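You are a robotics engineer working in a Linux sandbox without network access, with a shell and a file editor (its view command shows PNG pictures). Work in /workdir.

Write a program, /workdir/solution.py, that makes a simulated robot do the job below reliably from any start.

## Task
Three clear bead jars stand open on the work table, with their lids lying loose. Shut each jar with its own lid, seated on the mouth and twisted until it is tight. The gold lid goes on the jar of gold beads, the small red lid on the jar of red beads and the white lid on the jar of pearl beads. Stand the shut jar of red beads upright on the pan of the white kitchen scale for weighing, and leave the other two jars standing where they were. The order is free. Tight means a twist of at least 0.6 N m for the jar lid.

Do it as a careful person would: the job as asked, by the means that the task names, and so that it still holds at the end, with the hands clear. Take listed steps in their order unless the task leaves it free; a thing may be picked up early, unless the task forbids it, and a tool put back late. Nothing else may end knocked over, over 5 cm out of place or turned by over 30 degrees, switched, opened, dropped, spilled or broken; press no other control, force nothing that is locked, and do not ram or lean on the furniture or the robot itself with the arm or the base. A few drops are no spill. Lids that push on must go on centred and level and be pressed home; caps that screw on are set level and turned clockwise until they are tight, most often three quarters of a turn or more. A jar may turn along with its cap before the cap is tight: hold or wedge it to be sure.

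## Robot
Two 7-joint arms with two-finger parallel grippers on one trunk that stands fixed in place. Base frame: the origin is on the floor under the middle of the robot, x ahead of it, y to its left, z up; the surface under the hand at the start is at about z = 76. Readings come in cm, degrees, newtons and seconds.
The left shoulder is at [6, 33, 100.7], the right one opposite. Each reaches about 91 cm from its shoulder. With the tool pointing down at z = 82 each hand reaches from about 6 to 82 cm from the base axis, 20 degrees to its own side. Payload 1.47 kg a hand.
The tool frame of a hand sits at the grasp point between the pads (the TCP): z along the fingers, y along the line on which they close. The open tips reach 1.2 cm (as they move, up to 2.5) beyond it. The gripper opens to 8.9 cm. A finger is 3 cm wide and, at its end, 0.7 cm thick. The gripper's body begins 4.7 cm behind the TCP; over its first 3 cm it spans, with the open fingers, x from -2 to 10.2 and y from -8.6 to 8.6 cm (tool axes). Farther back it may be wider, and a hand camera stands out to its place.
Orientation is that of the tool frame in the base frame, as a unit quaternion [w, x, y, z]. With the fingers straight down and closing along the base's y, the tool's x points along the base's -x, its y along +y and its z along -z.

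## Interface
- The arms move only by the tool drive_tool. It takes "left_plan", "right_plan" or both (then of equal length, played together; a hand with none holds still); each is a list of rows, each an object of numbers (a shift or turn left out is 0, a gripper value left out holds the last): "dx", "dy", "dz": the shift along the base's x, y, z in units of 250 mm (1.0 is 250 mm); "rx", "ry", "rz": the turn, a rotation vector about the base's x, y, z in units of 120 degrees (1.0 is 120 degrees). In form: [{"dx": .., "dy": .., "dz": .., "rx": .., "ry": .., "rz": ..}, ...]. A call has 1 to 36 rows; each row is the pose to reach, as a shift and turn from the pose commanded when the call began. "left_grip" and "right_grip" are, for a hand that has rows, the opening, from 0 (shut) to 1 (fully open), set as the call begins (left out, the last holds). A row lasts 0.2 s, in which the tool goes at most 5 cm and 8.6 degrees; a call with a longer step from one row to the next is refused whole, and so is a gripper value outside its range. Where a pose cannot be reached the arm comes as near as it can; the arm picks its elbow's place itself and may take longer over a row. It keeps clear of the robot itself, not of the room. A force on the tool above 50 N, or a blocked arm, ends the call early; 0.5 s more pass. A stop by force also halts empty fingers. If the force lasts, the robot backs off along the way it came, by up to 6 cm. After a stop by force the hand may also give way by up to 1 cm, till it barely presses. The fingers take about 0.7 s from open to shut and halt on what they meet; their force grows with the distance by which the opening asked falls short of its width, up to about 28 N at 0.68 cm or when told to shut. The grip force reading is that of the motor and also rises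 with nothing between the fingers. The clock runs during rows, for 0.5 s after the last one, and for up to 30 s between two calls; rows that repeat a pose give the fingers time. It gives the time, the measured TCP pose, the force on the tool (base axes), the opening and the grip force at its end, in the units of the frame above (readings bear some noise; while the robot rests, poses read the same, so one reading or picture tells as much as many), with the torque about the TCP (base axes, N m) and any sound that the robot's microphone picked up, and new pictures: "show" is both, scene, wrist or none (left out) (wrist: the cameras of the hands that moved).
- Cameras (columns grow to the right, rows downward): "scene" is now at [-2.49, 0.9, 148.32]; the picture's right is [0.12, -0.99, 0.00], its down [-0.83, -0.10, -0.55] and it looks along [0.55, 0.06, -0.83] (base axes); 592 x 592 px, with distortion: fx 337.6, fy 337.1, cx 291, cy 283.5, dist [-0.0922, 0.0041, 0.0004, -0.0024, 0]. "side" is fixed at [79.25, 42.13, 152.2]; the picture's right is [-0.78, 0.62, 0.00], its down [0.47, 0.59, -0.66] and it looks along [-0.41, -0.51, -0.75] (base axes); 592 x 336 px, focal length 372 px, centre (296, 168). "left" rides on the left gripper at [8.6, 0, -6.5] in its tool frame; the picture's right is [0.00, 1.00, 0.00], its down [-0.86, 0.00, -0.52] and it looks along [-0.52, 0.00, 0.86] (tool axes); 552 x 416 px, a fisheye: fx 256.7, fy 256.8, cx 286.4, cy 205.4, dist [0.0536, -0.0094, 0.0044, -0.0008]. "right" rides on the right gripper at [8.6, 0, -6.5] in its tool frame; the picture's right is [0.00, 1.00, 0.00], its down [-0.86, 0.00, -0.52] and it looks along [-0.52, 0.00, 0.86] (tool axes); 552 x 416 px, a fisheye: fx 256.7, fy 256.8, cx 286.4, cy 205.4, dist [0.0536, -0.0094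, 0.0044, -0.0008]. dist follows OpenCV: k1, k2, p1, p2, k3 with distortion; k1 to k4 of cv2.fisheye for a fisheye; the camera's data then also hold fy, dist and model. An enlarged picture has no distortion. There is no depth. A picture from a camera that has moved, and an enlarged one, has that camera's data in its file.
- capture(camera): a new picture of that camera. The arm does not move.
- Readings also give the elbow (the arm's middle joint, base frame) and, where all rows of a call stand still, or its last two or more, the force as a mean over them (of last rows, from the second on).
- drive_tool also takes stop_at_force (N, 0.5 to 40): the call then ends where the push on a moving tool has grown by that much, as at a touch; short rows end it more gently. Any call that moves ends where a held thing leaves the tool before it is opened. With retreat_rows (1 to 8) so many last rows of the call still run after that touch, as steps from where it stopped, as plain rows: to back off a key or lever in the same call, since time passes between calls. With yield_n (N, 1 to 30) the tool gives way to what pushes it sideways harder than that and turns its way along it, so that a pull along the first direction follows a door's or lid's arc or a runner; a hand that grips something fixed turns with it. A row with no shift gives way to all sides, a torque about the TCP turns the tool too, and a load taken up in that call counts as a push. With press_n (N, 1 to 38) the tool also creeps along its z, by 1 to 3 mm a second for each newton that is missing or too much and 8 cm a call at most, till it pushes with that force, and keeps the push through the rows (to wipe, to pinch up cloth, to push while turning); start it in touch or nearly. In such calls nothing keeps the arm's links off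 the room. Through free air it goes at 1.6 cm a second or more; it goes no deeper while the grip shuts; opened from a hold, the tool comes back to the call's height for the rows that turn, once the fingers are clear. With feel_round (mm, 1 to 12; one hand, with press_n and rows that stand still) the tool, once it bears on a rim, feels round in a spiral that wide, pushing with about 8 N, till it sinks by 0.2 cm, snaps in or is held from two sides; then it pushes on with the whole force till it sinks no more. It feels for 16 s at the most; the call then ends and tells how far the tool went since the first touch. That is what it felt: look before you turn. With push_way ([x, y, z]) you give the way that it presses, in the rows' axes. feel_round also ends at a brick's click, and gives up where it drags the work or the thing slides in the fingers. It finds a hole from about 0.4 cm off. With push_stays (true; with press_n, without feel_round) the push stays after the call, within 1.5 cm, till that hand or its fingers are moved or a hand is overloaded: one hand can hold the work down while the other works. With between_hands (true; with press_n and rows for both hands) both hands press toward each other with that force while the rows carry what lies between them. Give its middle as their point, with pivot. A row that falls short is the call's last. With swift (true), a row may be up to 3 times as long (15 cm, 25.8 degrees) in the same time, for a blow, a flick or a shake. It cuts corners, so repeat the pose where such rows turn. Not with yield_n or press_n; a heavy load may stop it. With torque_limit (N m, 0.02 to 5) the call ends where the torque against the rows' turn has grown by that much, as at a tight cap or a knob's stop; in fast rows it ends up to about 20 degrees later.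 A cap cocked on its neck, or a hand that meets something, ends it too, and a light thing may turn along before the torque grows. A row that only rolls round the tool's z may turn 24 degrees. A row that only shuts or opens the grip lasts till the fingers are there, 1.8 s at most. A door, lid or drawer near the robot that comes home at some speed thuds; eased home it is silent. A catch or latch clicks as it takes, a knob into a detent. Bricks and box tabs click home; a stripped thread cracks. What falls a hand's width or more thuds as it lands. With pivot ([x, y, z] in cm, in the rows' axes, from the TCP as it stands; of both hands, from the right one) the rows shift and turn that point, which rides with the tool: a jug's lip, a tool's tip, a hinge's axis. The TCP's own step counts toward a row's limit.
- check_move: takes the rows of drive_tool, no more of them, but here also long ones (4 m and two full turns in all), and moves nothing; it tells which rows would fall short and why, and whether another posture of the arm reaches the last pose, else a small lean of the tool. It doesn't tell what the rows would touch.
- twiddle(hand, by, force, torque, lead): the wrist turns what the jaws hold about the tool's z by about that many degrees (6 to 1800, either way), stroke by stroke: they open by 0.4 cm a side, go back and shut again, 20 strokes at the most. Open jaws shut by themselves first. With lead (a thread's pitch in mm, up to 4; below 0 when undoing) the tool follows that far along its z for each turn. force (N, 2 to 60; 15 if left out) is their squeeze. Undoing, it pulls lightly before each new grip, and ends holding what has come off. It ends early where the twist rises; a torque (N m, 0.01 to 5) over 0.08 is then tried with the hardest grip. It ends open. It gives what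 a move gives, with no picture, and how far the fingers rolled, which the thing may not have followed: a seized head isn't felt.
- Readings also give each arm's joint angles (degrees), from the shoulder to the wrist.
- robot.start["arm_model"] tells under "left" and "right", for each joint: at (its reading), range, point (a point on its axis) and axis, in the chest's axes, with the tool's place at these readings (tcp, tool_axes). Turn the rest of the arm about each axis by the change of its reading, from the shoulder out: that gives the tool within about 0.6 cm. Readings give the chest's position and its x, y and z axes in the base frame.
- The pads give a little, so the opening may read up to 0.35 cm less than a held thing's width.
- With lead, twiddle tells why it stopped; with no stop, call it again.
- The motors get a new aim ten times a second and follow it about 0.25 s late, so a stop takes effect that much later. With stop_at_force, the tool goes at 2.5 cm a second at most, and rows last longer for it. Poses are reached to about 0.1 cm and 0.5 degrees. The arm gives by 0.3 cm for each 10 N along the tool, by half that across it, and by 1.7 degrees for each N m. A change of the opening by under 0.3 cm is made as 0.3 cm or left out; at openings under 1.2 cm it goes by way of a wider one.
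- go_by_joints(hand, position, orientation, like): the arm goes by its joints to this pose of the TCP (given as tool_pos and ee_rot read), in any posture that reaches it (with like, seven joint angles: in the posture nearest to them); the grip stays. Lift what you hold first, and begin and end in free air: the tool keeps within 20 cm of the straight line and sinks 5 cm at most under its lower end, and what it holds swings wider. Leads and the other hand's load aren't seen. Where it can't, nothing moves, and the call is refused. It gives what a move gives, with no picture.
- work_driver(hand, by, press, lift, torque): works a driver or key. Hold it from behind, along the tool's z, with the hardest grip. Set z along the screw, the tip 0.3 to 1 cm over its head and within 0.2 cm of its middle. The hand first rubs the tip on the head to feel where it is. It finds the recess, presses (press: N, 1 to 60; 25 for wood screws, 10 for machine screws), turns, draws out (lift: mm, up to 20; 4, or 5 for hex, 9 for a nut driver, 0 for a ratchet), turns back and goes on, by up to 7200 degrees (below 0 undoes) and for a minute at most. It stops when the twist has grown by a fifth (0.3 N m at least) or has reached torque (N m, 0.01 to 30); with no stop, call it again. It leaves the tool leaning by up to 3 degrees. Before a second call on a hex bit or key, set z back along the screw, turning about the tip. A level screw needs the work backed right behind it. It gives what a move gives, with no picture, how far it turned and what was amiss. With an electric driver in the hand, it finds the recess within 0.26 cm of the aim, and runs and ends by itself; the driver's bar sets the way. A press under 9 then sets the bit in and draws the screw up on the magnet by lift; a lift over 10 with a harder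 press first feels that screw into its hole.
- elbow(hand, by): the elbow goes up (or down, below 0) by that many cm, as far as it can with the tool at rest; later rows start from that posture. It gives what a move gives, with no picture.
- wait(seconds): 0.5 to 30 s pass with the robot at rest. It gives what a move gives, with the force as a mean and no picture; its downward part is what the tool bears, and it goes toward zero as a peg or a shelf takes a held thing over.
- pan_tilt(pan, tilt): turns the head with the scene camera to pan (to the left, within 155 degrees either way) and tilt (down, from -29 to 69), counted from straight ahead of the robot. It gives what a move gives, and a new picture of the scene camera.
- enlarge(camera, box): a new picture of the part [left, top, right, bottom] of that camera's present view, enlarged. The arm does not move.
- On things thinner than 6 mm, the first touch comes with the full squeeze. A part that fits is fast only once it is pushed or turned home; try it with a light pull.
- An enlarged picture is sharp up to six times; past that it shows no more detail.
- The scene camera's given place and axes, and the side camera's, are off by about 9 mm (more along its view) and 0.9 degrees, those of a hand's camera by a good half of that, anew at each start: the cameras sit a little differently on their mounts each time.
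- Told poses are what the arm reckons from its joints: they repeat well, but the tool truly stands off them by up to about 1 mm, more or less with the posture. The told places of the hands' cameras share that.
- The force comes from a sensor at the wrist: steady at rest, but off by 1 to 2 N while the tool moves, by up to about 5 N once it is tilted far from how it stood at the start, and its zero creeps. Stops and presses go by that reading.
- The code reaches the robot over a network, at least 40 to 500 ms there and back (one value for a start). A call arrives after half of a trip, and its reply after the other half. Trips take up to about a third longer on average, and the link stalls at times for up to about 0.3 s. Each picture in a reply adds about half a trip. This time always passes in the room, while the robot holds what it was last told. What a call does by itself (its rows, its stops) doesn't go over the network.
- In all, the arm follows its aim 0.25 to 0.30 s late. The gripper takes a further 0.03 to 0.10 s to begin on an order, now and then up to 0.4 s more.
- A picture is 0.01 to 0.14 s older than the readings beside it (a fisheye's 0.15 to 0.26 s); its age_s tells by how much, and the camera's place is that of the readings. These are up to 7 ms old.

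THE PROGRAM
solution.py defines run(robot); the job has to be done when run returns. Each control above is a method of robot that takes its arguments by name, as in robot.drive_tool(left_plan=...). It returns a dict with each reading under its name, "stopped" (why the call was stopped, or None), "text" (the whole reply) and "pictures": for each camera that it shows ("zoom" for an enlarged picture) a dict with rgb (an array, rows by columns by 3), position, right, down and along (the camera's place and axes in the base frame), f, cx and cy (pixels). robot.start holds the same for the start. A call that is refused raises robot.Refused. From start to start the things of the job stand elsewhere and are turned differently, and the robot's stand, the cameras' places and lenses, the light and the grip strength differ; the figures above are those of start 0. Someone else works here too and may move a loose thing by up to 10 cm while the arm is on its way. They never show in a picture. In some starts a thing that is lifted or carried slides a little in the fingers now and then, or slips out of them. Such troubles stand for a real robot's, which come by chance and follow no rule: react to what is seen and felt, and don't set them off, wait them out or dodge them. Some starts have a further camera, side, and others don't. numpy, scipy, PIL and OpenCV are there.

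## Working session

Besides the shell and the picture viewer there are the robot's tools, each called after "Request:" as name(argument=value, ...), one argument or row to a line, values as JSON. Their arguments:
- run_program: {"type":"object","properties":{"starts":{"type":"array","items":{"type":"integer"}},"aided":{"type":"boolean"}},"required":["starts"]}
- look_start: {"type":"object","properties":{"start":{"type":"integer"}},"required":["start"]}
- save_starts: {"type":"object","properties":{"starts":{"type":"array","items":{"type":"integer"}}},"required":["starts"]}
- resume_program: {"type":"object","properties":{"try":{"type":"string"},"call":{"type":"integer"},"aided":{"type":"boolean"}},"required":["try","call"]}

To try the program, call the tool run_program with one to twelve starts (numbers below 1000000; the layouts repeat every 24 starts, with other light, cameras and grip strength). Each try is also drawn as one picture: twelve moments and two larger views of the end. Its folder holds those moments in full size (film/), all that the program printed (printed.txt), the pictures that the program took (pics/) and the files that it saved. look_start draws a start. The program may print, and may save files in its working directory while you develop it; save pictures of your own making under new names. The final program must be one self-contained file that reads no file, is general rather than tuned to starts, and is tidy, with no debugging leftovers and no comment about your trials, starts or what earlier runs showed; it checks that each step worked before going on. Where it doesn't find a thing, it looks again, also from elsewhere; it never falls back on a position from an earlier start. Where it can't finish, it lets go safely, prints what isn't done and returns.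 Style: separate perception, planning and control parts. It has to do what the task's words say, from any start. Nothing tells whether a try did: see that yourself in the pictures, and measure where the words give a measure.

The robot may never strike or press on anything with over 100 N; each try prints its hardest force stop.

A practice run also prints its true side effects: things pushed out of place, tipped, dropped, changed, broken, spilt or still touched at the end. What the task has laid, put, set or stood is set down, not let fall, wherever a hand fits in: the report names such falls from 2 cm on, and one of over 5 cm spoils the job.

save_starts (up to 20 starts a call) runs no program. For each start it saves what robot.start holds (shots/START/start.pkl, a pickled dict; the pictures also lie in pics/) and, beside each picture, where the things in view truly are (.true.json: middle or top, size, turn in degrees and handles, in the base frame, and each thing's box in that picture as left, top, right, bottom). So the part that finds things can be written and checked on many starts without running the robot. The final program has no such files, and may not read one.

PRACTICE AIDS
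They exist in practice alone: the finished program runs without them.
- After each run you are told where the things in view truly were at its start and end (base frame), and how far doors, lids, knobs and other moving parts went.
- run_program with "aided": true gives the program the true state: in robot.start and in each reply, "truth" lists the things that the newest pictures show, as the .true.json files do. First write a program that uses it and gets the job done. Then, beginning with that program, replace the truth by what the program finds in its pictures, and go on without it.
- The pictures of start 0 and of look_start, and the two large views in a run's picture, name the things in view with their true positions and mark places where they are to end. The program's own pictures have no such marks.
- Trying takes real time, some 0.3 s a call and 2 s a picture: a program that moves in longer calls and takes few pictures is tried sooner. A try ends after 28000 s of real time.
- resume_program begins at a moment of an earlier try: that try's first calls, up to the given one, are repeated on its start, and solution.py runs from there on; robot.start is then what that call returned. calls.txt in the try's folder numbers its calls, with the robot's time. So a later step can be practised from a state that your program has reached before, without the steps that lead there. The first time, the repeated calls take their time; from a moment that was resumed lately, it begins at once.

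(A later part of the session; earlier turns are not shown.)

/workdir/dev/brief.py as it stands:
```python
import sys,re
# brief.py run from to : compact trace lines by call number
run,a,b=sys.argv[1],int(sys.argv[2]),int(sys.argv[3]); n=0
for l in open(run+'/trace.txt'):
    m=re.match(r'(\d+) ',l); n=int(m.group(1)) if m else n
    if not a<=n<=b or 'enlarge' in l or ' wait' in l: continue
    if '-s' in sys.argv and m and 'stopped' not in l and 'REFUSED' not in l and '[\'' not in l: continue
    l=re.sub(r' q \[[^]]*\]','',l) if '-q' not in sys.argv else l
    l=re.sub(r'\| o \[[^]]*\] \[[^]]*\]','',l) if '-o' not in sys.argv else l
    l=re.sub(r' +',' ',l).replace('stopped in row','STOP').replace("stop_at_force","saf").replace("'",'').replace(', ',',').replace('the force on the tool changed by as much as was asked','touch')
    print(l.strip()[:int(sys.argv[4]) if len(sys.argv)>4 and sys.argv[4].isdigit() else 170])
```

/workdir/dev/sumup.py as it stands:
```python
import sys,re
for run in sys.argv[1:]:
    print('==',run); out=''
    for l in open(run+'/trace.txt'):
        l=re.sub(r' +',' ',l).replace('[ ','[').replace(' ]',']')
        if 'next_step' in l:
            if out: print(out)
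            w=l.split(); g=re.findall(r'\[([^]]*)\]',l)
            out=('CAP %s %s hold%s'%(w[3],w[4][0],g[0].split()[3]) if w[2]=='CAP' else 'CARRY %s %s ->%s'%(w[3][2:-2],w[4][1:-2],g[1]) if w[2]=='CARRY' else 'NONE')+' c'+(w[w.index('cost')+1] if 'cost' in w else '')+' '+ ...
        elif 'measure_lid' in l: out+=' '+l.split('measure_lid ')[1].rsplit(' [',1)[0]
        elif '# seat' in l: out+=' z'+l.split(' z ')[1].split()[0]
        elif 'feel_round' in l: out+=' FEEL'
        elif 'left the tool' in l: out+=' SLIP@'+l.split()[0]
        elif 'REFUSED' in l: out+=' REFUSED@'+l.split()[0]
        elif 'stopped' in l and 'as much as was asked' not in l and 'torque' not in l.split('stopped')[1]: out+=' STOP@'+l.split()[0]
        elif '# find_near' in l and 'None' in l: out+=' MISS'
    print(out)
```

Request:
run_program(
  starts=[14,15,16,17,18,19,20,21,22,23],
  aided=true,
)

```text
start 14: the program ran to its end; ended at 572 s after 290 calls; force stops 0; side effects: none; picture: runs/021_start14/film.png
truly, at the start (base frame, cm): gold bead jar middle [67.3, 6.1, 80.4], turned 154.0 degrees; red bead jar middle [49.6, -9.5, 80.4], turned 35.0 degrees; pearl bead jar middle [55.8, 2.5, 80.4], turned -10.0 degrees; kitchen scale pan top [55.8, -22.0, 77.8], turned -90.0 degrees; jar lid middle [51.0, 19.0, 76.6], turned -90.0 degrees; kitchen scale tare button middle [47.3, -26.2, 77.9], slid to -0.0 (shut 0.0, open 0.2); kitchen scale middle [54.0, -22.0, 76.9], turned -90.0 degrees; jar lid middle [62.0, 31.0, 76.6], turned -90.0 degrees
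truly, at the end (base frame, cm): gold bead jar middle [67.2, 6.1, 80.4], turned 153.0 degrees; red bead jar middle [55.7, -21.8, 82.2], turned 39.0 degrees; pearl bead jar middle [55.8, 2.5, 80.4], turned -10.0 degrees; kitchen scale pan top [55.8, -22.0, 77.8], turned -90.0 degrees; kitchen scale tare button middle [47.3, -26.2, 77.9], slid to -0.0 (shut 0.0, open 0.2); jar lid middle [55.7, -21.8, 86.3], turned 4.0 degrees; kitchen scale middle [54.0, -22.0, 76.9], turned -90.0 degrees
truly, parts that move: kitchen scale tare button slides from 0 (shut) to 2 (open) mm: -0 at the start, -0 to -0 on the way, -0 at the end; upper front lock turns from 0 (shut) to 80 (open) degrees: -0 at the start, -0 to -0 on the way, -0 at the end; lower front lock turns from 0 (shut) to 80 (open) degrees: -0 at the start, -0 to -0 on the way, -0 at the end; front leg section slides from 0 (shut) to 150 (open) mm: -0 at the start, -0 to -0 on the way, -0 at the end; front tripod leg turns from -1 (shut) to 16 (open) degrees: -0 at the start, -0 to -0 on the way, -0 at the end; front leg foot section slides from 0 (shut) to 150 (open) mm: -0 at the start, -0 to -0 on the way, -0 at the end; front leg brace turns from -2 (shut) to 60 (open) degrees: 0 at the start, 0 to 0 on the way, 0 at the end
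The white lid is on: turned 272 degrees, to 0.78 N m.
The gold lid is on: turned 281 degrees, to 1.12 N m.
The red lid is on: turned 273 degrees, to 0.99 N m.
All three jars are shut, and the red one is on the scale.

start 15: the program ran to its end; ended at 864 s after 380 calls; force stops 0; side effects: none; picture: runs/021_start15/film.png
truly, at the start (base frame, cm): gold bead jar middle [64.2, 0.9, 80.4], turned -36.0 degrees; red bead jar middle [77.4, -18.2, 80.4], turned 97.0 degrees; pearl bead jar middle [67.0, -9.5, 80.4], turned -102.0 degrees; kitchen scale pan top [60.8, -32.0, 77.8], turned -90.0 degrees; jar lid middle [56.0, 9.0, 76.6], turned -90.0 degrees; jar lid middle [67.0, 21.0, 76.6], turned -90.0 degrees; kitchen scale tare button middle [52.3, -36.2, 77.9], slid to -0.0 (shut 0.0, open 0.2); kitchen scale middle [59.0, -32.0, 76.9], turned -90.0 degrees
truly, at the end (base frame, cm): gold bead jar middle [63.8, 1.1, 80.4], turned -46.0 degrees; red bead jar middle [60.7, -32.1, 82.2], turned 129.0 degrees; pearl bead jar middle [66.9, -9.4, 80.4], turned -105.0 degrees; kitchen scale pan top [60.8, -32.0, 77.8], turned -90.0 degrees; kitchen scale tare button middle [52.3, -36.2, 77.9], slid to -0.0 (shut 0.0, open 0.2); jar lid middle [60.7, -32.1, 86.3], turned 68.0 degrees; kitchen scale middle [59.0, -32.0, 76.9], turned -90.0 degrees
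truly, parts that move: kitchen scale tare button slides from 0 (shut) to 2 (open) mm: -0 at the start, -0 to -0 on the way, -0 at the end; upper front lock turns from 0 (shut) to 80 (open) degrees: -0 at the start, -0 to -0 on the way, -0 at the end; lower front lock turns from 0 (shut) to 80 (open) degrees: -0 at the start, -0 to -0 on the way, -0 at the end; front leg section slides from 0 (shut) to 150 (open) mm: -0 at the start, -0 to -0 on the way, -0 at the end; front leg foot section slides from 0 (shut) to 150 (open) mm: -0 at the start, -0 to -0 on the way, -0 at the end; front tripod leg turns from -1 (shut) to 16 (open) degrees: -0 at the start, -0 to -0 on the way, -0 at the end; winder spindle turns from 0 (shut) to 360 (open) degrees: 0 at the start, 0 to 0 on the way, 0 at the end
The white lid is on: turned 274 degrees, to 0.92 N m.
The gold lid is on: turned 286 degrees, to 1.12 N m.
Looking again, as the right hand has lost what it held.
The red lid is on: turned 272 degrees, to 0.79 N m.
Looking again, as the right hand was held up.
All three jars are shut, and the red one is on the scale.

start 16: the program ran to its end; ended at 680 s after 361 calls; force stops 0; side effects: none; picture: runs/021_start16/film.png
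truly, at the start (base frame, cm): gold bead jar middle [81.2, 15.6, 80.4], turned 7.0 degrees; red bead jar middle [53.7, -14.2, 80.4], turned 106.0 degrees; pearl bead jar middle [74.9, -3.7, 80.4], turned -16.0 degrees; kitchen scale pan top [65.8, -32.0, 77.8], turned -90.0 degrees; kitchen scale tare button middle [57.3, -36.2, 77.9], slid to -0.0 (shut 0.0, open 0.2); kitchen scale middle [64.0, -32.0, 76.9], turned -90.0 degrees; jar lid middle [61.0, 9.0, 76.6], turned -90.0 degrees
truly, at the end (base frame, cm): gold bead jar middle [81.3, 15.5, 80.4], turned -6.0 degrees; red bead jar middle [65.9, -31.7, 82.2], turned 105.0 degrees; pearl bead jar middle [74.9, -3.8, 80.4], turned -17.0 degrees; kitchen scale pan top [65.8, -32.0, 77.8], turned -90.0 degrees; kitchen scale tare button middle [57.3, -36.2, 77.9], slid to -0.0 (shut 0.0, open 0.2); jar lid middle [65.9, -31.7, 86.3], turned 0.0 degrees; kitchen scale middle [64.0, -32.0, 76.9], turned -90.0 degrees
truly, parts that move: kitchen scale tare button slides from 0 (shut) to 2 (open) mm: -0 at the start, -0 to -0 on the way, -0 at the end; upper front lock turns from 0 (shut) to 80 (open) degrees: -0 at the start, -0 to -0 on the way, -0 at the end; lower front lock turns from 0 (shut) to 80 (open) degrees: -0 at the start, -0 to -0 on the way, -0 at the end; front leg section slides from 0 (shut) to 150 (open) mm: -0 at the start, -0 to -0 on the way, -0 at the end; front leg foot section slides from 0 (shut) to 150 (open) mm: -0 at the start, -0 to -0 on the way, -0 at the end; front tripod leg turns from -1 (shut) to 16 (open) degrees: -0 at the start, -0 to -0 on the way, -0 at the end; front leg brace turns from -2 (shut) to 60 (open) degrees: 0 at the start, 0 to 0 on the way, 0 at the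 end; tilt lock knob turns from 0 (shut) to 120 (open) degrees: 0 at the start, 0 to 0 on the way, 0 at the end
The red lid is on: turned 273 degrees, to 0.99 N m.
The white lid is on: turned 273 degrees, to 1.07 N m.
The gold lid is on: turned 279 degrees, to 1.05 N m.
All three jars are shut, and the red one is on the scale.

start 17: the program ran to its end; ended at 578 s after 325 calls; force stops 0; side effects: none; picture: runs/021_start17/film.png
truly, at the start (base frame, cm): gold bead jar middle [67.6, 15.8, 80.4], turned 155.0 degrees; red bead jar middle [70.2, -12.5, 80.4], turned -63.0 degrees; pearl bead jar middle [60.8, -7.7, 80.4], turned -79.0 degrees; kitchen scale pan top [50.8, -37.0, 77.8], turned -90.0 degrees; winder crank middle [75.0, 52.3, 78.1], turned to 0.0 degrees (shut 0.0, open 360.0); kitchen scale tare button middle [42.3, -41.2, 77.9], slid to -0.0 (shut 0.0, open 0.2); kitchen scale middle [49.0, -37.0, 76.9], turned -90.0 degrees; jar lid middle [46.0, 4.0, 76.6], turned -90.0 degrees; winder spindle middle [75.0, 44.0, 78.4], turned to 0.0 degrees (shut 0.0, open 360.0); teal floss reel middle [69.0, 35.5, 78.6], turned -90.0 degrees
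truly, at the end (base frame, cm): gold bead jar middle [67.6, 15.7, 80.4], turned 153.0 degrees; red bead jar middle [50.7, -36.9, 82.2], turned -63.0 degrees; pearl bead jar middle [60.8, -7.7, 80.4], turned -79.0 degrees; kitchen scale pan top [50.8, -37.0, 77.8], turned -90.0 degrees; jar lid middle [50.7, -36.9, 86.3], turned 0.0 degrees; kitchen scale tare button middle [42.3, -41.2, 77.9], slid to -0.0 (shut 0.0, open 0.2); kitchen scale middle [49.0, -37.0, 76.9], turned -90.0 degrees; beading thread middle [66.1, -52.5, 76.0]; threaded needle middle [66.5, -40.0, 76.0], turned -82.0 degrees; teal floss reel middle [69.0, 35.5, 78.6], turned -90.0 degrees; pencil middle [67.5, -63.0, 76.4], turned -84.0 degrees
truly, parts that move: winder crank turns from 0 (shut) to 360 (open) degrees: 0 at the start, 0 to 0 on the way, 0 at the end; kitchen scale tare button slides from 0 (shut) to 2 (open) mm: -0 at the start, -0 to -0 on the way, -0 at the end; winder spindle turns from 0 (shut) to 360 (open) degrees: 0 at the start, 0 to 0 on the way, 0 at the end; upper front lock turns from 0 (shut) to 80 (open) degrees: -0 at the start, -0 to -0 on the way, -0 at the end; lower front lock turns from 0 (shut) to 80 (open) degrees: -0 at the start, -0 to -0 on the way, -0 at the end; front leg section slides from 0 (shut) to 150 (open) mm: -0 at the start, -0 to -0 on the way, -0 at the end; front leg foot section slides from 0 (shut) to 150 (open) mm: -0 at the start, -0 to -0 on the way, -0 at the end; front tripod leg turns from -1 (shut) to 16 (open) degrees: -0 at the start, -0 to -0 on the way, -0 at the end
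The white lid is on: turned 273 degrees, to 0.99 N m.
The gold lid is on: turned 279 degrees, to 1.16 N m.
The red lid is on: turned 272 degrees, to 0.81 N m.
All three jars are shut, and the red one is on the scale.

start 18: the program ran to its end; ended at 503 s after 285 calls; force stops 0; side effects: none; picture: runs/021_start18/film.png
truly, at the start (base frame, cm): gold bead jar middle [59.5, -2.3, 80.4], turned -120.0 degrees; red bead jar middle [64.0, -15.4, 80.4], turned -66.0 degrees; pearl bead jar middle [47.0, 0.4, 80.4], turned 171.0 degrees; kitchen scale pan top [45.8, -32.0, 77.8], turned -90.0 degrees; kitchen scale middle [44.0, -32.0, 76.9], turned -90.0 degrees; kitchen scale tare button middle [37.3, -36.2, 77.9], slid to -0.0 (shut 0.0, open 0.2); jar lid middle [41.0, 9.0, 76.6], turned -90.0 degrees; jar lid middle [62.0, -26.0, 76.6], turned -90.0 degrees; jar lid middle [52.0, 21.0, 76.6], turned -90.0 degrees; needle stand middle [68.0, -42.0, 78.1], turned -90.0 degrees; teal tassel middle [75.1, -12.2, 76.6], turned 11.0 degrees
truly, at the end (base frame, cm): gold bead jar middle [59.4, -2.1, 80.4], turned -126.0 degrees; red bead jar middle [45.7, -31.9, 82.2], turned -66.0 degrees; pearl bead jar middle [46.9, 0.4, 80.4], turned 162.0 degrees; kitchen scale pan top [45.8, -32.0, 77.8], turned -90.0 degrees; jar lid middle [45.7, -31.9, 86.3], turned 60.0 degrees; kitchen scale tare button middle [37.3, -36.2, 77.9], slid to -0.0 (shut 0.0, open 0.2); kitchen scale middle [44.0, -32.0, 76.9], turned -90.0 degrees; beading thread middle [61.1, -47.5, 76.0]; teal floss reel middle [64.0, 40.5, 78.6], turned -90.0 degrees; pencil middle [62.5, -58.0, 76.4], turned -84.0 degrees; threaded needle middle [61.5, -35.0,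 76.0], turned -82.0 degrees; needle stand middle [68.0, -42.0, 78.1], turned -90.0 degrees; winder spindle middle [70.0, 49.0, 78.4], turned to 0.0 degrees (shut 0.0, open 360.0); teal floss middle [66.1, 32.0, 76.1]; winder crank middle [70.0, 57.3, 78.1], turned to 0.0 degrees (shut 0.0, open 360.0)
truly, parts that move: kitchen scale tare button slides from 0 (shut) to 2 (open) mm: -0 at the start, -0 to -0 on the way, -0 at the end; winder spindle turns from 0 (shut) to 360 (open) degrees: 0 at the start, 0 to 0 on the way, 0 at the end; winder crank turns from 0 (shut) to 360 (open) degrees: 0 at the start, 0 to 0 on the way, 0 at the end; upper front lock turns from 0 (shut) to 80 (open) degrees: -0 at the start, -0 to -0 on the way, -0 at the end; front leg section slides from 0 (shut) to 150 (open) mm: -0 at the start, -0 to -0 on the way, -0 at the end; front tripod leg turns from -1 (shut) to 16 (open) degrees: -0 at the start, -0 to -0 on the way, -0 at the end; lower front lock turns from 0 (shut) to 80 (open) degrees: -0 at the start, -0 to -0 on the way, -0 at the end; front leg foot section slides from 0 (shut) to 150 (open) mm: -0 at the start, -0 to -0 on the way, -0 at the end
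The white lid is on: turned 287 degrees, to 1.32 N m.
The red lid is on: turned 272 degrees, to 0.79 N m.
The gold lid is on: turned 285 degrees, to 1.11 N m.
All three jars are shut, and the red one is on the scale.

start 19: the program ran to its end; ended at 574 s after 292 calls; force stops 0; side effects: none; picture: runs/021_start19/film.png
truly, at the start (base frame, cm): gold bead jar middle [72.2, -10.5, 80.4], turned -2.0 degrees; red bead jar middle [43.3, -18.5, 80.4], turned 10.0 degrees; pearl bead jar middle [53.6, -17.2, 80.4], turned 156.0 degrees; kitchen scale pan top [55.8, -37.0, 77.8], turned -90.0 degrees; jar lid middle [51.0, 4.0, 76.6], turned -90.0 degrees; jar lid middle [62.0, 16.0, 76.6], turned -90.0 degrees; kitchen scale tare button middle [47.3, -41.2, 77.9], slid to -0.0 (shut 0.0, open 0.2); kitchen scale middle [54.0, -37.0, 76.9], turned -90.0 degrees
truly, at the end (base frame, cm): gold bead jar middle [72.0, -10.5, 80.4], turned -6.0 degrees; red bead jar middle [55.8, -36.8, 82.2], turned 5.0 degrees; pearl bead jar middle [53.6, -17.3, 80.4], turned 155.0 degrees; kitchen scale pan top [55.8, -37.0, 77.8], turned -90.0 degrees; jar lid middle [55.8, -36.8, 86.3], turned -4.0 degrees; kitchen scale tare button middle [47.3, -41.2, 77.9], slid to -0.0 (shut 0.0, open 0.2); kitchen scale middle [54.0, -37.0, 76.9], turned -90.0 degrees; jar lid middle [53.6, -17.3, 84.5], turned 0.0 degrees; beading thread middle [71.1, -52.5, 76.0]
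truly, parts that move: kitchen scale tare button slides from 0 (shut) to 2 (open) mm: -0 at the start, -0 to -0 on the way, -0 at the end; upper front lock turns from 0 (shut) to 80 (open) degrees: -0 at the start, -0 to -0 on the way, -0 at the end; front leg section slides from 0 (shut) to 150 (open) mm: -0 at the start, -0 to -0 on the way, -0 at the end; front tripod leg turns from -1 (shut) to 16 (open) degrees: -0 at the start, -0 to -0 on the way, -0 at the end; front leg foot section slides from 0 (shut) to 150 (open) mm: -0 at the start, -0 to -0 on the way, -0 at the end; lower front lock turns from 0 (shut) to 80 (open) degrees: -0 at the start, -0 to -0 on the way, -0 at the end; front leg brace turns from -2 (shut) to 60 (open) degrees: 0 at the start, 0 to 0 on the way, 0 at the end; winder spindle turns from 0 (shut) to 360 (open) degrees: 0 at the start, 0 to 0 on the way, 0 at the end
The red lid is on: turned 275 degrees, to 0.88 N m.
The white lid is on: turned 272 degrees, to 0.84 N m.
The gold lid is on: turned 281 degrees, to 1.11 N m.
All three jars are shut, and the red one is on the scale.

start 20: the program ran to its end; ended at 600 s after 318 calls; force stops 0; side effects: none; picture: runs/021_start20/film.png
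truly, at the start (base frame, cm): gold bead jar middle [39.4, 2.8, 80.4], turned -19.0 degrees; red bead jar middle [67.5, 3.6, 80.4], turned 140.0 degrees; pearl bead jar middle [51.5, 6.7, 80.4], turned -25.0 degrees; kitchen scale pan top [50.8, -27.0, 77.8], turned -90.0 degrees; kitchen scale tare button middle [42.3, -31.2, 77.9], slid to -0.0 (shut 0.0, open 0.2); kitchen scale middle [49.0, -27.0, 76.9], turned -90.0 degrees; jar lid middle [46.0, 14.0, 76.6], turned -90.0 degrees; jar lid middle [67.0, -21.0, 76.6], turned -90.0 degrees; jar lid middle [57.0, 26.0, 76.6], turned -90.0 degrees; needle stand middle [73.0, -37.0, 78.1], turned -90.0 degrees
truly, at the end (base frame, cm): gold bead jar middle [39.4, 2.8, 80.4], turned -20.0 degrees; red bead jar middle [50.8, -26.7, 82.2], turned 139.0 degrees; pearl bead jar middle [51.6, 6.7, 80.4], turned -26.0 degrees; kitchen scale pan top [50.8, -27.0, 77.8], turned -90.0 degrees; jar lid middle [50.8, -26.7, 86.3], turned 0.0 degrees; kitchen scale tare button middle [42.3, -31.2, 77.9], slid to -0.0 (shut 0.0, open 0.2); kitchen scale middle [49.0, -27.0, 76.9], turned -90.0 degrees; beading thread middle [66.1, -42.5, 76.0]; teal floss reel middle [69.0, 45.5, 78.6], turned -90.0 degrees; pencil middle [67.5, -53.0, 76.4], turned -84.0 degrees; threaded needle middle [66.5, -30.0, 76.0], turned -82.0 degrees
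truly, parts that move: kitchen scale tare button slides from 0 (shut) to 2 (open) mm: -0 at the start, -0 to -0 on the way, -0 at the end; upper front lock turns from 0 (shut) to 80 (open) degrees: -0 at the start, -0 to -0 on the way, -0 at the end; lower front lock turns from 0 (shut) to 80 (open) degrees: -0 at the start, -0 to -0 on the way, -0 at the end; front leg section slides from 0 (shut) to 150 (open) mm: -0 at the start, -0 to -0 on the way, -0 at the end; front leg foot section slides from 0 (shut) to 150 (open) mm: -0 at the start, -0 to -0 on the way, -0 at the end; front tripod leg turns from -1 (shut) to 16 (open) degrees: -0 at the start, -0 to -0 on the way, -0 at the end; front leg brace turns from -2 (shut) to 60 (open) degrees: 0 at the start, 0 to 0 on the way, 0 at the end; winder spindle turns from 0 (shut) to 360 (open) degrees: 0 at the start, 0 to 0 on the way, 0 at the end
The white lid is on: turned 272 degrees, to 0.76 N m.
Looking again, as the white jar has been moved.
The gold lid is on: turned 280 degrees, to 1.19 N m.
The red lid is on: turned 273 degrees, to 0.96 N m.
All three jars are shut, and the red one is on the scale.

start 21: the program ran to its end; ended at 517 s after 283 calls; force stops 0; side effects: none; picture: runs/021_start21/film.png
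truly, at the start (base frame, cm): gold bead jar middle [56.8, 10.3, 80.4], turned 89.0 degrees; red bead jar middle [42.3, -3.9, 80.4], turned 66.0 degrees; pearl bead jar middle [57.1, 1.4, 80.4], turned -127.0 degrees; kitchen scale pan top [45.8, -17.0, 77.8], turned -90.0 degrees; jar lid middle [41.0, 24.0, 76.6], turned -90.0 degrees; kitchen scale tare button middle [37.3, -21.2, 77.9], slid to -0.0 (shut 0.0, open 0.2); jar lid middle [52.0, 36.0, 76.6], turned -90.0 degrees; kitchen scale middle [44.0, -17.0, 76.9], turned -90.0 degrees; jar lid middle [62.0, -11.0, 76.6], turned -90.0 degrees; upper front lock middle [79.2, 23.2, 83.1], turned to -0.0 degrees (shut 0.0, open 80.0); front tripod leg middle [83.2, 23.4, 91.9], turned to -0.0 degrees (shut -1.0, open 16.0); front leg section middle [81.4, 23.3, 86.7], slid to -0.0 (shut 0.0, open 15.0)
truly, at the end (base frame, cm): gold bead jar middle [56.4, 10.5, 80.4], turned 74.0 degrees; red bead jar middle [46.1, -16.9, 82.2], turned 63.0 degrees; pearl bead jar middle [57.2, 1.4, 80.4], turned -127.0 degrees; kitchen scale pan top [45.8, -17.0, 77.8], turned -90.0 degrees; jar lid middle [46.1, -16.9, 86.3], turned -3.0 degrees; kitchen scale tare button middle [37.3, -21.2, 77.9], slid to -0.0 (shut 0.0, open 0.2); pencil middle [62.5, -43.0, 76.4], turned -84.0 degrees; teal floss reel middle [64.0, 55.5, 78.6], turned -90.0 degrees; beading thread middle [61.1, -32.5, 76.0]; teal floss middle [66.1, 47.0, 76.1]; kitchen scale middle [44.0, -17.0, 76.9], turned -90.0 degrees
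truly, parts that move: kitchen scale tare button slides from 0 (shut) to 2 (open) mm: -0 at the start, -0 to -0 on the way, -0 at the end; upper front lock turns from 0 (shut) to 80 (open) degrees: -0 at the start, -0 to -0 on the way, -0 at the end; front tripod leg turns from -1 (shut) to 16 (open) degrees: -0 at the start, -0 to -0 on the way, -0 at the end; front leg section slides from 0 (shut) to 150 (open) mm: -0 at the start, -0 to -0 on the way, -0 at the end; front leg foot section slides from 0 (shut) to 150 (open) mm: -0 at the start, -0 to -0 on the way, -0 at the end; lower front lock turns from 0 (shut) to 80 (open) degrees: -0 at the start, -0 to -0 on the way, -0 at the end; front leg brace turns from -2 (shut) to 60 (open) degrees: 0 at the start, 0 to 0 on the way, 0 at the end; tilt lock knob turns from 0 (shut) to 120 (open) degrees: 0 at the start, 0 to 0 on the way, 0 at the end
The red lid is on: turned 285 degrees, to 1.35 N m.
The white lid is on: turned 272 degrees, to 0.78 N m.
The gold lid is on: turned 284 degrees, to 0.98 N m.
All three jars are shut, and the red one is on the scale.

start 22: the program ran to its end; ended at 474 s after 287 calls; force stops 0; side effects: none; picture: runs/021_start22/film.png
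truly, at the start (base frame, cm): gold bead jar middle [56.5, 22.4, 80.4], turned -83.0 degrees; red bead jar middle [34.4, 0.0, 80.4], turned -46.0 degrees; pearl bead jar middle [44.7, 4.0, 80.4], turned -117.0 degrees; kitchen scale pan top [45.8, -17.0, 77.8], turned -90.0 degrees; kitchen scale middle [44.0, -17.0, 76.9], turned -90.0 degrees; kitchen scale tare button middle [37.3, -21.2, 77.9], slid to -0.0 (shut 0.0, open 0.2); jar lid middle [62.0, -11.0, 76.6], turned -90.0 degrees; tassel floss middle [70.0, 0.0, 76.3]; jar lid middle [41.0, 24.0, 76.6], turned -90.0 degrees; needle stand middle [68.0, -27.0, 78.1], turned -90.0 degrees; beading thread middle [61.1, -32.5, 76.0]; teal tassel middle [75.1, 2.8, 76.6], turned 11.0 degrees; jar lid middle [52.0, 36.0, 76.6], turned -90.0 degrees
truly, at the end (base frame, cm): gold bead jar middle [56.4, 22.2, 80.4], turned -91.0 degrees; red bead jar middle [45.8, -16.9, 82.2], turned -46.0 degrees; pearl bead jar middle [44.8, 4.1, 80.4], turned -118.0 degrees; kitchen scale pan top [45.8, -17.0, 77.8], turned -90.0 degrees; jar lid middle [45.8, -16.9, 86.3], turned 0.0 degrees; jar lid middle [56.4, 22.2, 84.5], turned -8.0 degrees; kitchen scale tare button middle [37.3, -21.2, 77.9], slid to -0.0 (shut 0.0, open 0.2); pencil middle [62.5, -43.0, 76.4], turned -84.0 degrees; teal floss reel middle [64.0, 55.5, 78.6], turned -90.0 degrees; beading thread middle [61.1, -32.5, 76.0]; teal floss middle [66.1, 47.0, 76.1]; kitchen scale middle [44.0, -17.0, 76.9], turned -90.0 degrees
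truly, parts that move: kitchen scale tare button slides from 0 (shut) to 2 (open) mm: -0 at the start, -0 to -0 on the way, -0 at the end; upper front lock turns from 0 (shut) to 80 (open) degrees: -0 at the start, -0 to -0 on the way, -0 at the end; front tripod leg turns from -1 (shut) to 16 (open) degrees: -0 at the start, -0 to -0 on the way, -0 at the end; front leg section slides from 0 (shut) to 150 (open) mm: -0 at the start, -0 to -0 on the way, -0 at the end; front leg foot section slides from 0 (shut) to 150 (open) mm: -0 at the start, -0 to -0 on the way, -0 at the end; lower front lock turns from 0 (shut) to 80 (open) degrees: -0 at the start, -0 to -0 on the way, -0 at the end; front leg brace turns from -2 (shut) to 60 (open) degrees: 0 at the start, 0 to 0 on the way, 0 at the end; tilt lock knob turns from 0 (shut) to 120 (open) degrees: 0 at the start, 0 to 0 on the way, 0 at the end
The gold lid is on: turned 281 degrees, to 1.27 N m.
The white lid is on: turned 272 degrees, to 0.91 N m.
The red lid is on: turned 273 degrees, to 1.12 N m.
All three jars are shut, and the red one is on the scale.

start 23: the program ran to its end; ended at 660 s after 328 calls; force stops 0; side effects: none; picture: runs/021_start23/film.png
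truly, at the start (base frame, cm): gold bead jar middle [69.5, 1.1, 80.4], turned -130.0 degrees; red bead jar middle [47.1, -9.3, 80.4], turned -3.0 degrees; pearl bead jar middle [68.8, -7.0, 80.4], turned 99.0 degrees; kitchen scale pan top [55.8, -37.0, 77.8], turned -90.0 degrees; jar lid middle [51.0, 4.0, 76.6], turned -90.0 degrees; jar lid middle [62.0, 16.0, 76.6], turned -90.0 degrees; kitchen scale tare button middle [47.3, -41.2, 77.9], slid to -0.0 (shut 0.0, open 0.2); kitchen scale middle [54.0, -37.0, 76.9], turned -90.0 degrees
truly, at the end (base frame, cm): gold bead jar middle [69.5, 1.1, 80.4], turned -136.0 degrees; red bead jar middle [55.8, -36.7, 82.2], turned -5.0 degrees; pearl bead jar middle [68.8, -7.0, 80.4], turned 99.0 degrees; kitchen scale pan top [55.8, -37.0, 77.8], turned -90.0 degrees; jar lid middle [55.8, -36.7, 86.3], turned -3.0 degrees; kitchen scale tare button middle [47.3, -41.2, 77.9], slid to -0.0 (shut 0.0, open 0.2); kitchen scale middle [54.0, -37.0, 76.9], turned -90.0 degrees
truly, parts that move: kitchen scale tare button slides from 0 (shut) to 2 (open) mm: -0 at the start, -0 to -0 on the way, -0 at the end; upper front lock turns from 0 (shut) to 80 (open) degrees: -0 at the start, -0 to -0 on the way, -0 at the end; front leg section slides from 0 (shut) to 150 (open) mm: -0 at the start, -0 to -0 on the way, -0 at the end; front tripod leg turns from -1 (shut) to 16 (open) degrees: -0 at the start, -0 to -0 on the way, -0 at the end; front leg foot section slides from 0 (shut) to 150 (open) mm: -0 at the start, -0 to -0 on the way, -0 at the end; lower front lock turns from 0 (shut) to 80 (open) degrees: -0 at the start, -0 to -0 on the way, -0 at the end; front leg brace turns from -2 (shut) to 60 (open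) degrees: 0 at the start, 0 to 0 on the way, 0 at the end; winder spindle turns from 0 (shut) to 360 (open) degrees: 0 at the start, 0 to 0 on the way, 0 at the end
The red lid is on: turned 273 degrees, to 1.03 N m.
The white lid is on: turned 272 degrees, to 0.95 N m.
The gold lid is on: turned 281 degrees, to 1.20 N m.
All three jars are shut, and the red one is on the scale.
```

```bash
cd /workdir; python3 dev/sumup.py runs/021_start{15,18,21} | sed 's/\[[0-9.]*s\]//g'; python3 dev/tight.py runs/021_start18 | head -1;  python3 dev/tight.py runs/021_start21 | sed -n '1p;3p'; python3 dev/tight.py runs/021_start16 | tail -1; python3 dev/sumup.py runs/021_* | grep -c FEEL;  python3 dev/sumup.py runs/021_* | grep -E "STOP|REFUSED|MISS|None"
```

```text
== runs/021_start15
CAP white r hold30. c2.0  [-0.34 -0.03 10.69] [-0.01 -0. 9.39] z86.76 [-0.12 -0.07 9.08]
CAP gold l hold-30. c1.9  [-0.17 0.06 11.04] FEEL [-0.04 0.02 9.48] z86.60 [-0.39 0.22 9.17]
CARRY jar red ->66. -19. 76. c9.1  SLIP@191
CARRY jar red ->66. -19. 76. c9.1 
CARRY lid red ->72. -25. 76. c2.6 
CAP red r hold0. c4.4  [-0.4 0.07 10.79] [-0.04 0.01 9.44] z86.70 [-0.17 -0.04 9.21]
CARRY jar red ->60.75 -32.02 77.8 c1.0 
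CARRY jar red ->60.71 -32.14 77.8 c0.1 
NONE c 
== runs/021_start18
CAP white l hold90. c1.8  [0.04 -0.39 10.7] [0. 0.02 9.36] z86.73 [0.01 -0.11 9.09]
CAP red r hold10. c2.1  [-0.03 0. 10.81] [-0.03 0.02 9.47] z86.75 [-0.03 -0.07 9.11]
CARRY jar red ->45.75 -31.94 77.8 c1.3 
CAP gold l hold100. c1.9  [0.03 -0.53 10.78] [-0.01 -0.03 9.46] z86.76 [-0.01 0.23 9.19]
NONE c 
== runs/021_start21
CAP red r hold20. c1.8  [-0.09 -0.05 10.79] [-0.02 -0.01 9.48] z86.72 [-0.12 -0.08 9.18]
CAP white l hold100. c2.0  [0.02 0.12 10.73] [-0.03 -0.01 9.4] z86.70 [0.01 -0.01 9.14]
CAP gold l hold-30. c2.0  [0.01 -0.01 10.78] [-0.02 0. 9.45] z86.73 [-0.44 0.24 9.2]
CARRY jar red ->45.87 -16.87 77.8 c1.0 
NONE c 
start18 w tcp-true [ 0.01 -0.02] foot-true [ 0.04 -0.43]: bind -0.18 | /27.8N 117:0.32 115:0.35 114:0.37 113:0.38 111:0.42 110:0.44 108:0.45 107:0.43 105:0.45 104:0.46 103:0.73 101:0.71 99:0.45 99:0.73 97:0.87 96:0.94 94:0.99 93:1.05 92:1.12 90:1.22 89:1.25 88:1.31
start21 r tcp-true [0.09 0.09] foot-true [-0.01  0.05]: bind -0.21 | /27.5N 47:0.38 46:0.41 44:0.43 43:0.47 41:0.50 40:0.53 38:0.57 37:0.61 35:0.61 34:0.61 32:0.61 31:0.66 30:0.80 28:0.95 27:0.86 25:0.90 24:0.95 22:1.01 21:1.11 20:1.23 19:1.30 17:1.36
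start21 g tcp-true [-0.15 -0.08] foot-true [-0.1  -0.04]: bind -0.35 | /27.6N -2:0.48 -4:0.55 -5:0.59 -7:0.66 -8:0.73 -9:0.78 -11:0.84 -12:0.90 -14:0.94 -15:0.89 -17:0.84 -18:0.89 -20:0.81 -21:0.93 -23:0.79 -24:0.89 -26:0.69 -28:0.73 -29:0.60 -31:0.66 -32:0.76 -33:0.91 -35:0.99
start16 g tcp-true [-0.06 -0.07] foot-true [-0.15 -0.05]: bind -0.37 | /28.0N 38:0.51 36:0.54 35:0.61 33:0.67 32:0.74 31:0.78 29:0.85 28:0.91 26:0.96 25:0.90 24:0.96 22:0.89 20:0.80 19:0.72 17:0.68 16:0.78 15:0.94 13:1.04 12:1.04 10:1.05
3
```

```bash
cd /workdir; n=$(grep -A40 "CARRY ('jar', 'red') right grip.*77.8" runs/021_start15/trace.txt | grep -oE "^[0-9]+ t" | head -1 | cut -d' ' -f1); python3 dev/brief.py runs/021_start15 $((n+4)) $((n+16)) 230 | cut -c1-260; python3 dev/brief.py runs/021_start15 189 191 200; grep "find_things" runs/021_start20/trace.txt | sed -n 4,5p | sed 's/ \+/ /g'
```

```text
# find_things jr[ 66. -18.9 76. ] jg[63.94 1.11 76. ] jw[67.01 -9.47 76. ] [1.0s]
329 t745.3 drive r 18 {saf: 7} [ 66.07 -18.87 82.21 -139.87 90. ] F [-0.1,0.0,0.0] T [-0.02,-0.01,0.0] w 7.27 0.1
330 t747.5 drive r 1 {right_grip: 0.0} [ 66.08 -18.9 82.25 -139.87 90. ] F [-0.1,-0.2,-0.2] T [0.02,0.01,0.01] w 5.4 27.5
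331 t749.4 drive r 4 {} [ 66.1 -18.89 85.29 -139.87 90. ] F [0.2,0.1,-1.1] T [-0.02,0.02,0.01] w 5.4 27.5
332 t752.7 drive r 11 {} [ 61.14 -31.79 86.26 -140.13 91.48] F [1.3,3.2,11.8] T [0.22,-0.21,0.03] w 4.49 25.0
333 t755.4 drive r 1 {right_grip: 0.82} [ 60.77 -32. 85.27 -140.23 90.12] F [0.0,-0.2,-0.1] T [0.03,0.01,0.0] w 7.32 0.1
334 t757.8 drive r 7 {} [ 60.69 -32.02 97.95 -140.23 89.92] F [-0.1,-0.2,-0.6] T [0.02,-0.02,0.0] w 7.32 0.0
335 t764.2 go_by r 0 {} [ 38.03 -46.99 105.96 99.82 90.01] F [0.2,0.1,0.2] T [-0.01,0.04,0.01] w 7.32 0.1
338 t768.5 go_by l 0 {} [ 48. 16.16 100.02 -174.84 89.88] F [-0.7,0.0,0.4] T [-0.01,-0.1,0.0] w 7.32 0.1
340 capture left [(gold,63.8,1.1,80.4,-46.0,0),(red,63.5,-29.9,82.2,128.0,0),(pearl,66.9,-9.4,80.4,-105.0,0),(jar,63.8,1.1,84.5,-6.0,0),(jar,66.9,-9.4,84.5,7.0,0),(jar,63.5,-29.9,86.3,68.0,0),(kitchen,59.0,-32.0,76.9,-90.0,0)]
189 t424.3 drive r 18 {saf: 7} [ 76.86 -18.35 82.28 10.13 69.78] F [-0.2,0.1,-0.3] T [-0.01,-0.04,-0.01] w 7.25 0.0
190 t426.5 drive r 1 {right_grip: 0.0} [ 76.84 -18.33 82.26 9.99 69.78] F [0.1,-0.1,-0.3] T [0.0,-0.01,-0.01] w 5.35 28.2
191 t428.4 drive r 4 {} [ 76.79 -18.37 85.48 9.99 69.78] F [0.5,-0.4,-0.1] T [0.05,-0.02,0.01] w 4.2 20.6 STOP 4 (right hand): the held thing left the tool; the commanded pose is now the measured one
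 # find_things jr[67.5 3.62 76. ] lr[ 66.96 -20.89 76. ] lg[57.04 25.98 76. ] jw[56.12 5.26 76. ] [2.3s]
 # find_things jr[67.46 3.64 76. ] lr[ 66.98 -20.9 76. ] jg[39.52 2.85 76. ] lg[57.05 25.97 76. ] jw[51.73 6.78 76. ] [9.2s]
```

```bash
cd /workdir && wc -l src/*.py dev/hook.py && cat dev/build.sh && cat src/a_geometry.py
```

```text
  147 src/a_geometry.py
  521 src/b_perception.py
  289 src/c_planning.py
  251 src/d_control.py
  214 src/e_job.py
   52 dev/hook.py
 1474 total
#!/bin/sh
cd /workdir
if [ "$1" = final ]; then cat src/*.py > solution.py; else cat src/*.py dev/hook.py > solution.py; fi
python3 -m pyflakes solution.py 2>/dev/null | head; python3 -c "import ast;ast.parse(open('/workdir/solution.py').read())"
"""Shut three bead jars with their own lids and stand the red one on the kitchen scale.

One hand holds a jar from the side while the other sets the lid on and screws it tight.
The parts below: geometry, perception, planning, control, and the job itself.
Lengths are in cm, angles in degrees, all in the robot's base frame unless said otherwise.
"""
import copy
import itertools
from dataclasses import dataclass, field, replace

import cv2
import numpy as np
from scipy import ndimage, optimize, sparse
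from scipy.sparse import csgraph
from scipy.spatial.transform import Rotation

HANDS = ("left", "right")
COLOURS = ("red", "gold", "white")
TABLE_Z = 76.0
JAR_RADIUS, JAR_HEIGHT = 2.7, 8.8
LID_RADIUS, LID_HEIGHT = 2.3, 1.3
SCALE_LENGTH, SCALE_WIDTH, SCALE_HEIGHT = 17.0, 13.0, 1.8
SEATED_JAR_HEIGHT, SHUT_JAR_HEIGHT = 9.45, 9.15
SIZES = {"jar": (JAR_RADIUS, SHUT_JAR_HEIGHT), "lid": (LID_RADIUS, LID_HEIGHT)}
FULL_OPENING = 8.9


# ======================================================================================
# Geometry
# ======================================================================================

def unit(angle):
    """The level unit vector (x, y) at that angle."""
    return np.stack([np.cos(np.radians(angle)), np.sin(np.radians(angle))], -1)


def bearing(vector):
    return np.degrees(np.arctan2(vector[..., 1], vector[..., 0]))


def wrap(angle):
    return (angle + 180.0) % 360.0 - 180.0


def distance(a, b):
    return np.linalg.norm(np.asarray(a, float) - b, axis=-1)


def at_height(xy, z):
    xy = np.asarray(xy, float)[..., :2]
    return np.concatenate([xy, np.broadcast_to(z, xy.shape[:-1])[..., None]], -1)


def tool_frame(heading, pitch=90.0):
    """Tool axes (as columns) with the fingers `pitch` below level along `heading`, camera on top."""
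    h, p = np.broadcast_arrays(np.radians(heading), np.radians(pitch))
    z = np.stack([np.cos(h) * np.cos(p), np.sin(h) * np.cos(p), -np.sin(p)], -1)
    x = np.stack([np.cos(h) * np.sin(p), np.sin(h) * np.sin(p), np.cos(p)], -1)
    return np.stack([x, np.cross(z, x), z], -1)


def fingertip_length(opening):
    """How far the fingertips reach beyond the TCP at that opening."""
    return np.interp(opening, [0.0, 2.7, 4.6, 6.5, 8.9], [2.44, 2.51, 2.38, 2.03, 1.24])


class Arm:
    """Kinematics of one arm, worked for many postures at once."""

    LEAST_ELBOW_BEND = 40.0

    def __init__(self, model, chest):
        self.reference = np.array(model["at"], float)
        self.limits = np.array(model["range"], float)
        self.points = np.array(model["point"], float) + chest
        self.axes = np.array(model["axis"], float)
        self.axes /= np.linalg.norm(self.axes, axis=1, keepdims=True)
        self.tcp = np.array(model["tcp"], float) + chest
        self.frame = Rotation.from_matrix(np.array(model["tool_axes"], float).T).as_matrix()
        self.shoulder = self.points[0]

    def forward(self, joints):
        """TCP, tool frame, and a point on and the direction of every joint axis."""
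        turns = np.radians(np.atleast_2d(joints) - self.reference)
        frame, shift = np.tile(np.eye(3), (len(turns), 1, 1)), np.zeros((len(turns), 3))
        points, axes = [], []
        for point, axis, turn in zip(self.points, self.axes, turns.T):
            points.append(frame @ point + shift)
            axes.append(frame @ axis)
            frame = frame @ Rotation.from_rotvec(turn[:, None] * axis).as_matrix()
            shift = points[-1] - frame @ point
        return frame @ self.tcp + shift, frame @ self.frame, np.stack(points, 1), np.stack(axes, 1)

    def inverse(self, positions, frames, forearm_roll=0.0, margin=6.0):
        """Elbow-up postures for the poses, and which of them are well inside the arm's range."""
        positions = np.atleast_2d(positions)
        frames = np.broadcast_to(frames, (len(positions), 3, 3))
        joints = np.tile([0.0, 20.0, 0.0, 105.0, 0.0, 75.0, 0.0], (len(positions), 1))
        joints[:, 4] = forearm_roll
        joints[:, 0] = bearing(positions - 25.0 * frames[:, :, 2] - self.shoulder) * self.axes[0, 2]
        _, frame, _, axes = self.forward(joints)
        left_over = Rotation.from_matrix(frames @ frame.transpose(0, 2, 1)).as_quat()
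        joints[:, 6] = np.degrees(2 * np.arctan2((left_over[:, :3] * axes[:, 6]).sum(1), left_over[:, 3]))
        for _ in range(25):
            tcp, frame, points, axes = self.forward(joints)
            turn = Rotation.from_matrix(frames @ frame.transpose(0, 2, 1)).as_rotvec()
            error = np.concatenate([positions - tcp, 25.0 * turn], 1)
            size = np.linalg.norm(error, axis=1)
            jacobian = np.concatenate([np.cross(axes, tcp[:, None] - points), 25.0 * axes], 2)
            jacobian[:, 2] = 0.0
            error *= np.minimum(1.0, 15.0 / np.maximum(size, 1e-9))[:, None]
            square = jacobian.transpose(0, 2, 1) @ jacobian + 2.0 * np.eye(6)
            joints += np.degrees(jacobian @ np.linalg.solve(square, error[..., None]))[..., 0]
            joints[:, 3] = np.maximum(joints[:, 3], self.LEAST_ELBOW_BEND)
        joints = wrap(joints)
        inside = (joints > self.limits[:, 0] + margin) & (joints < self.limits[:, 1] - margin)
        return joints, (size < 0.05) & inside.all(1)

    def spheres(self, joints, opening):
        """Balls (x, y, z, radius) that cover the hand and the arm, for each posture."""
        tcp, frame, points, axes = self.forward(joints)
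        wrist, elbow = points[:, 5], points[:, 3]
        forearm = axes[:, 4] * np.sign(((elbow - wrist) * axes[:, 4]).sum(1))[:, None]
        centres = [wrist + 4.0 * axes[:, 5], wrist - 4.0 * axes[:, 5]]
        centres += [wrist + length * forearm for length in (6.0, 12.0, 19.0, 27.0)]
        centres += [elbow, (elbow + self.shoulder) / 2]
        radii = np.broadcast_to([4.3, 4.3, 4.6, 4.8, 5.2, 6.0, 8.0, 8.0], (len(tcp), 8))
        links = np.concatenate([np.stack(centres, 1), radii[..., None]], 2)
        return np.concatenate([hand_spheres(tcp, frame, opening), links], 1)


FINGER_BALLS = 12


def hand_spheres(tcp, frame, opening):
    """Balls (x, y, z, radius) that cover a hand at these poses; those of the fingers come first."""
    gap, tip = opening / 2, fingertip_length(opening)
    fingers = [(x, gap + out, tip - back, 0.75) for x in (-0.8, 0.8)
               for out, back in ((0.5, 0.75), (0.6, 2.1), (0.7, 3.4))]
    linkage = [(0, gap + 1.8, tip - 5.4, 1.4), (0, gap + 3.4, tip - 7.5, 1.5), (0, gap / 2 + 3.5, -7.0, 1.5)]
    housing = [(0, 3.0, -6.7, 2.5), (0, 1.7, -10.0, 3.4), (0, 0.8, -13.3, 4.0), (-3.9, 1.0, -10.0, 2.3)]
    balls = [(x, side * y, z, r) for x, y, z, r in fingers + linkage + housing for side in (-1, 1)]
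    balls += [(0, 0, -6.7, 2.5), (0, 0, -17.5, 4.8), (0, 0, -21.5, 4.6), (0, 0, -25.5, 4.6)]
    balls += [(9.2, 0, -8.2, 2.4), (6.5, 0, -10.3, 1.7), (4.2, 0, -12.0, 1.7)]
    balls = np.array(balls)
    centres = np.asarray(tcp)[..., None, :] + balls[:, :3] @ np.swapaxes(frame, -1, -2)
    return np.concatenate([centres, np.broadcast_to(balls[:, 3:], centres.shape[:-1] + (1,))], -1)
```

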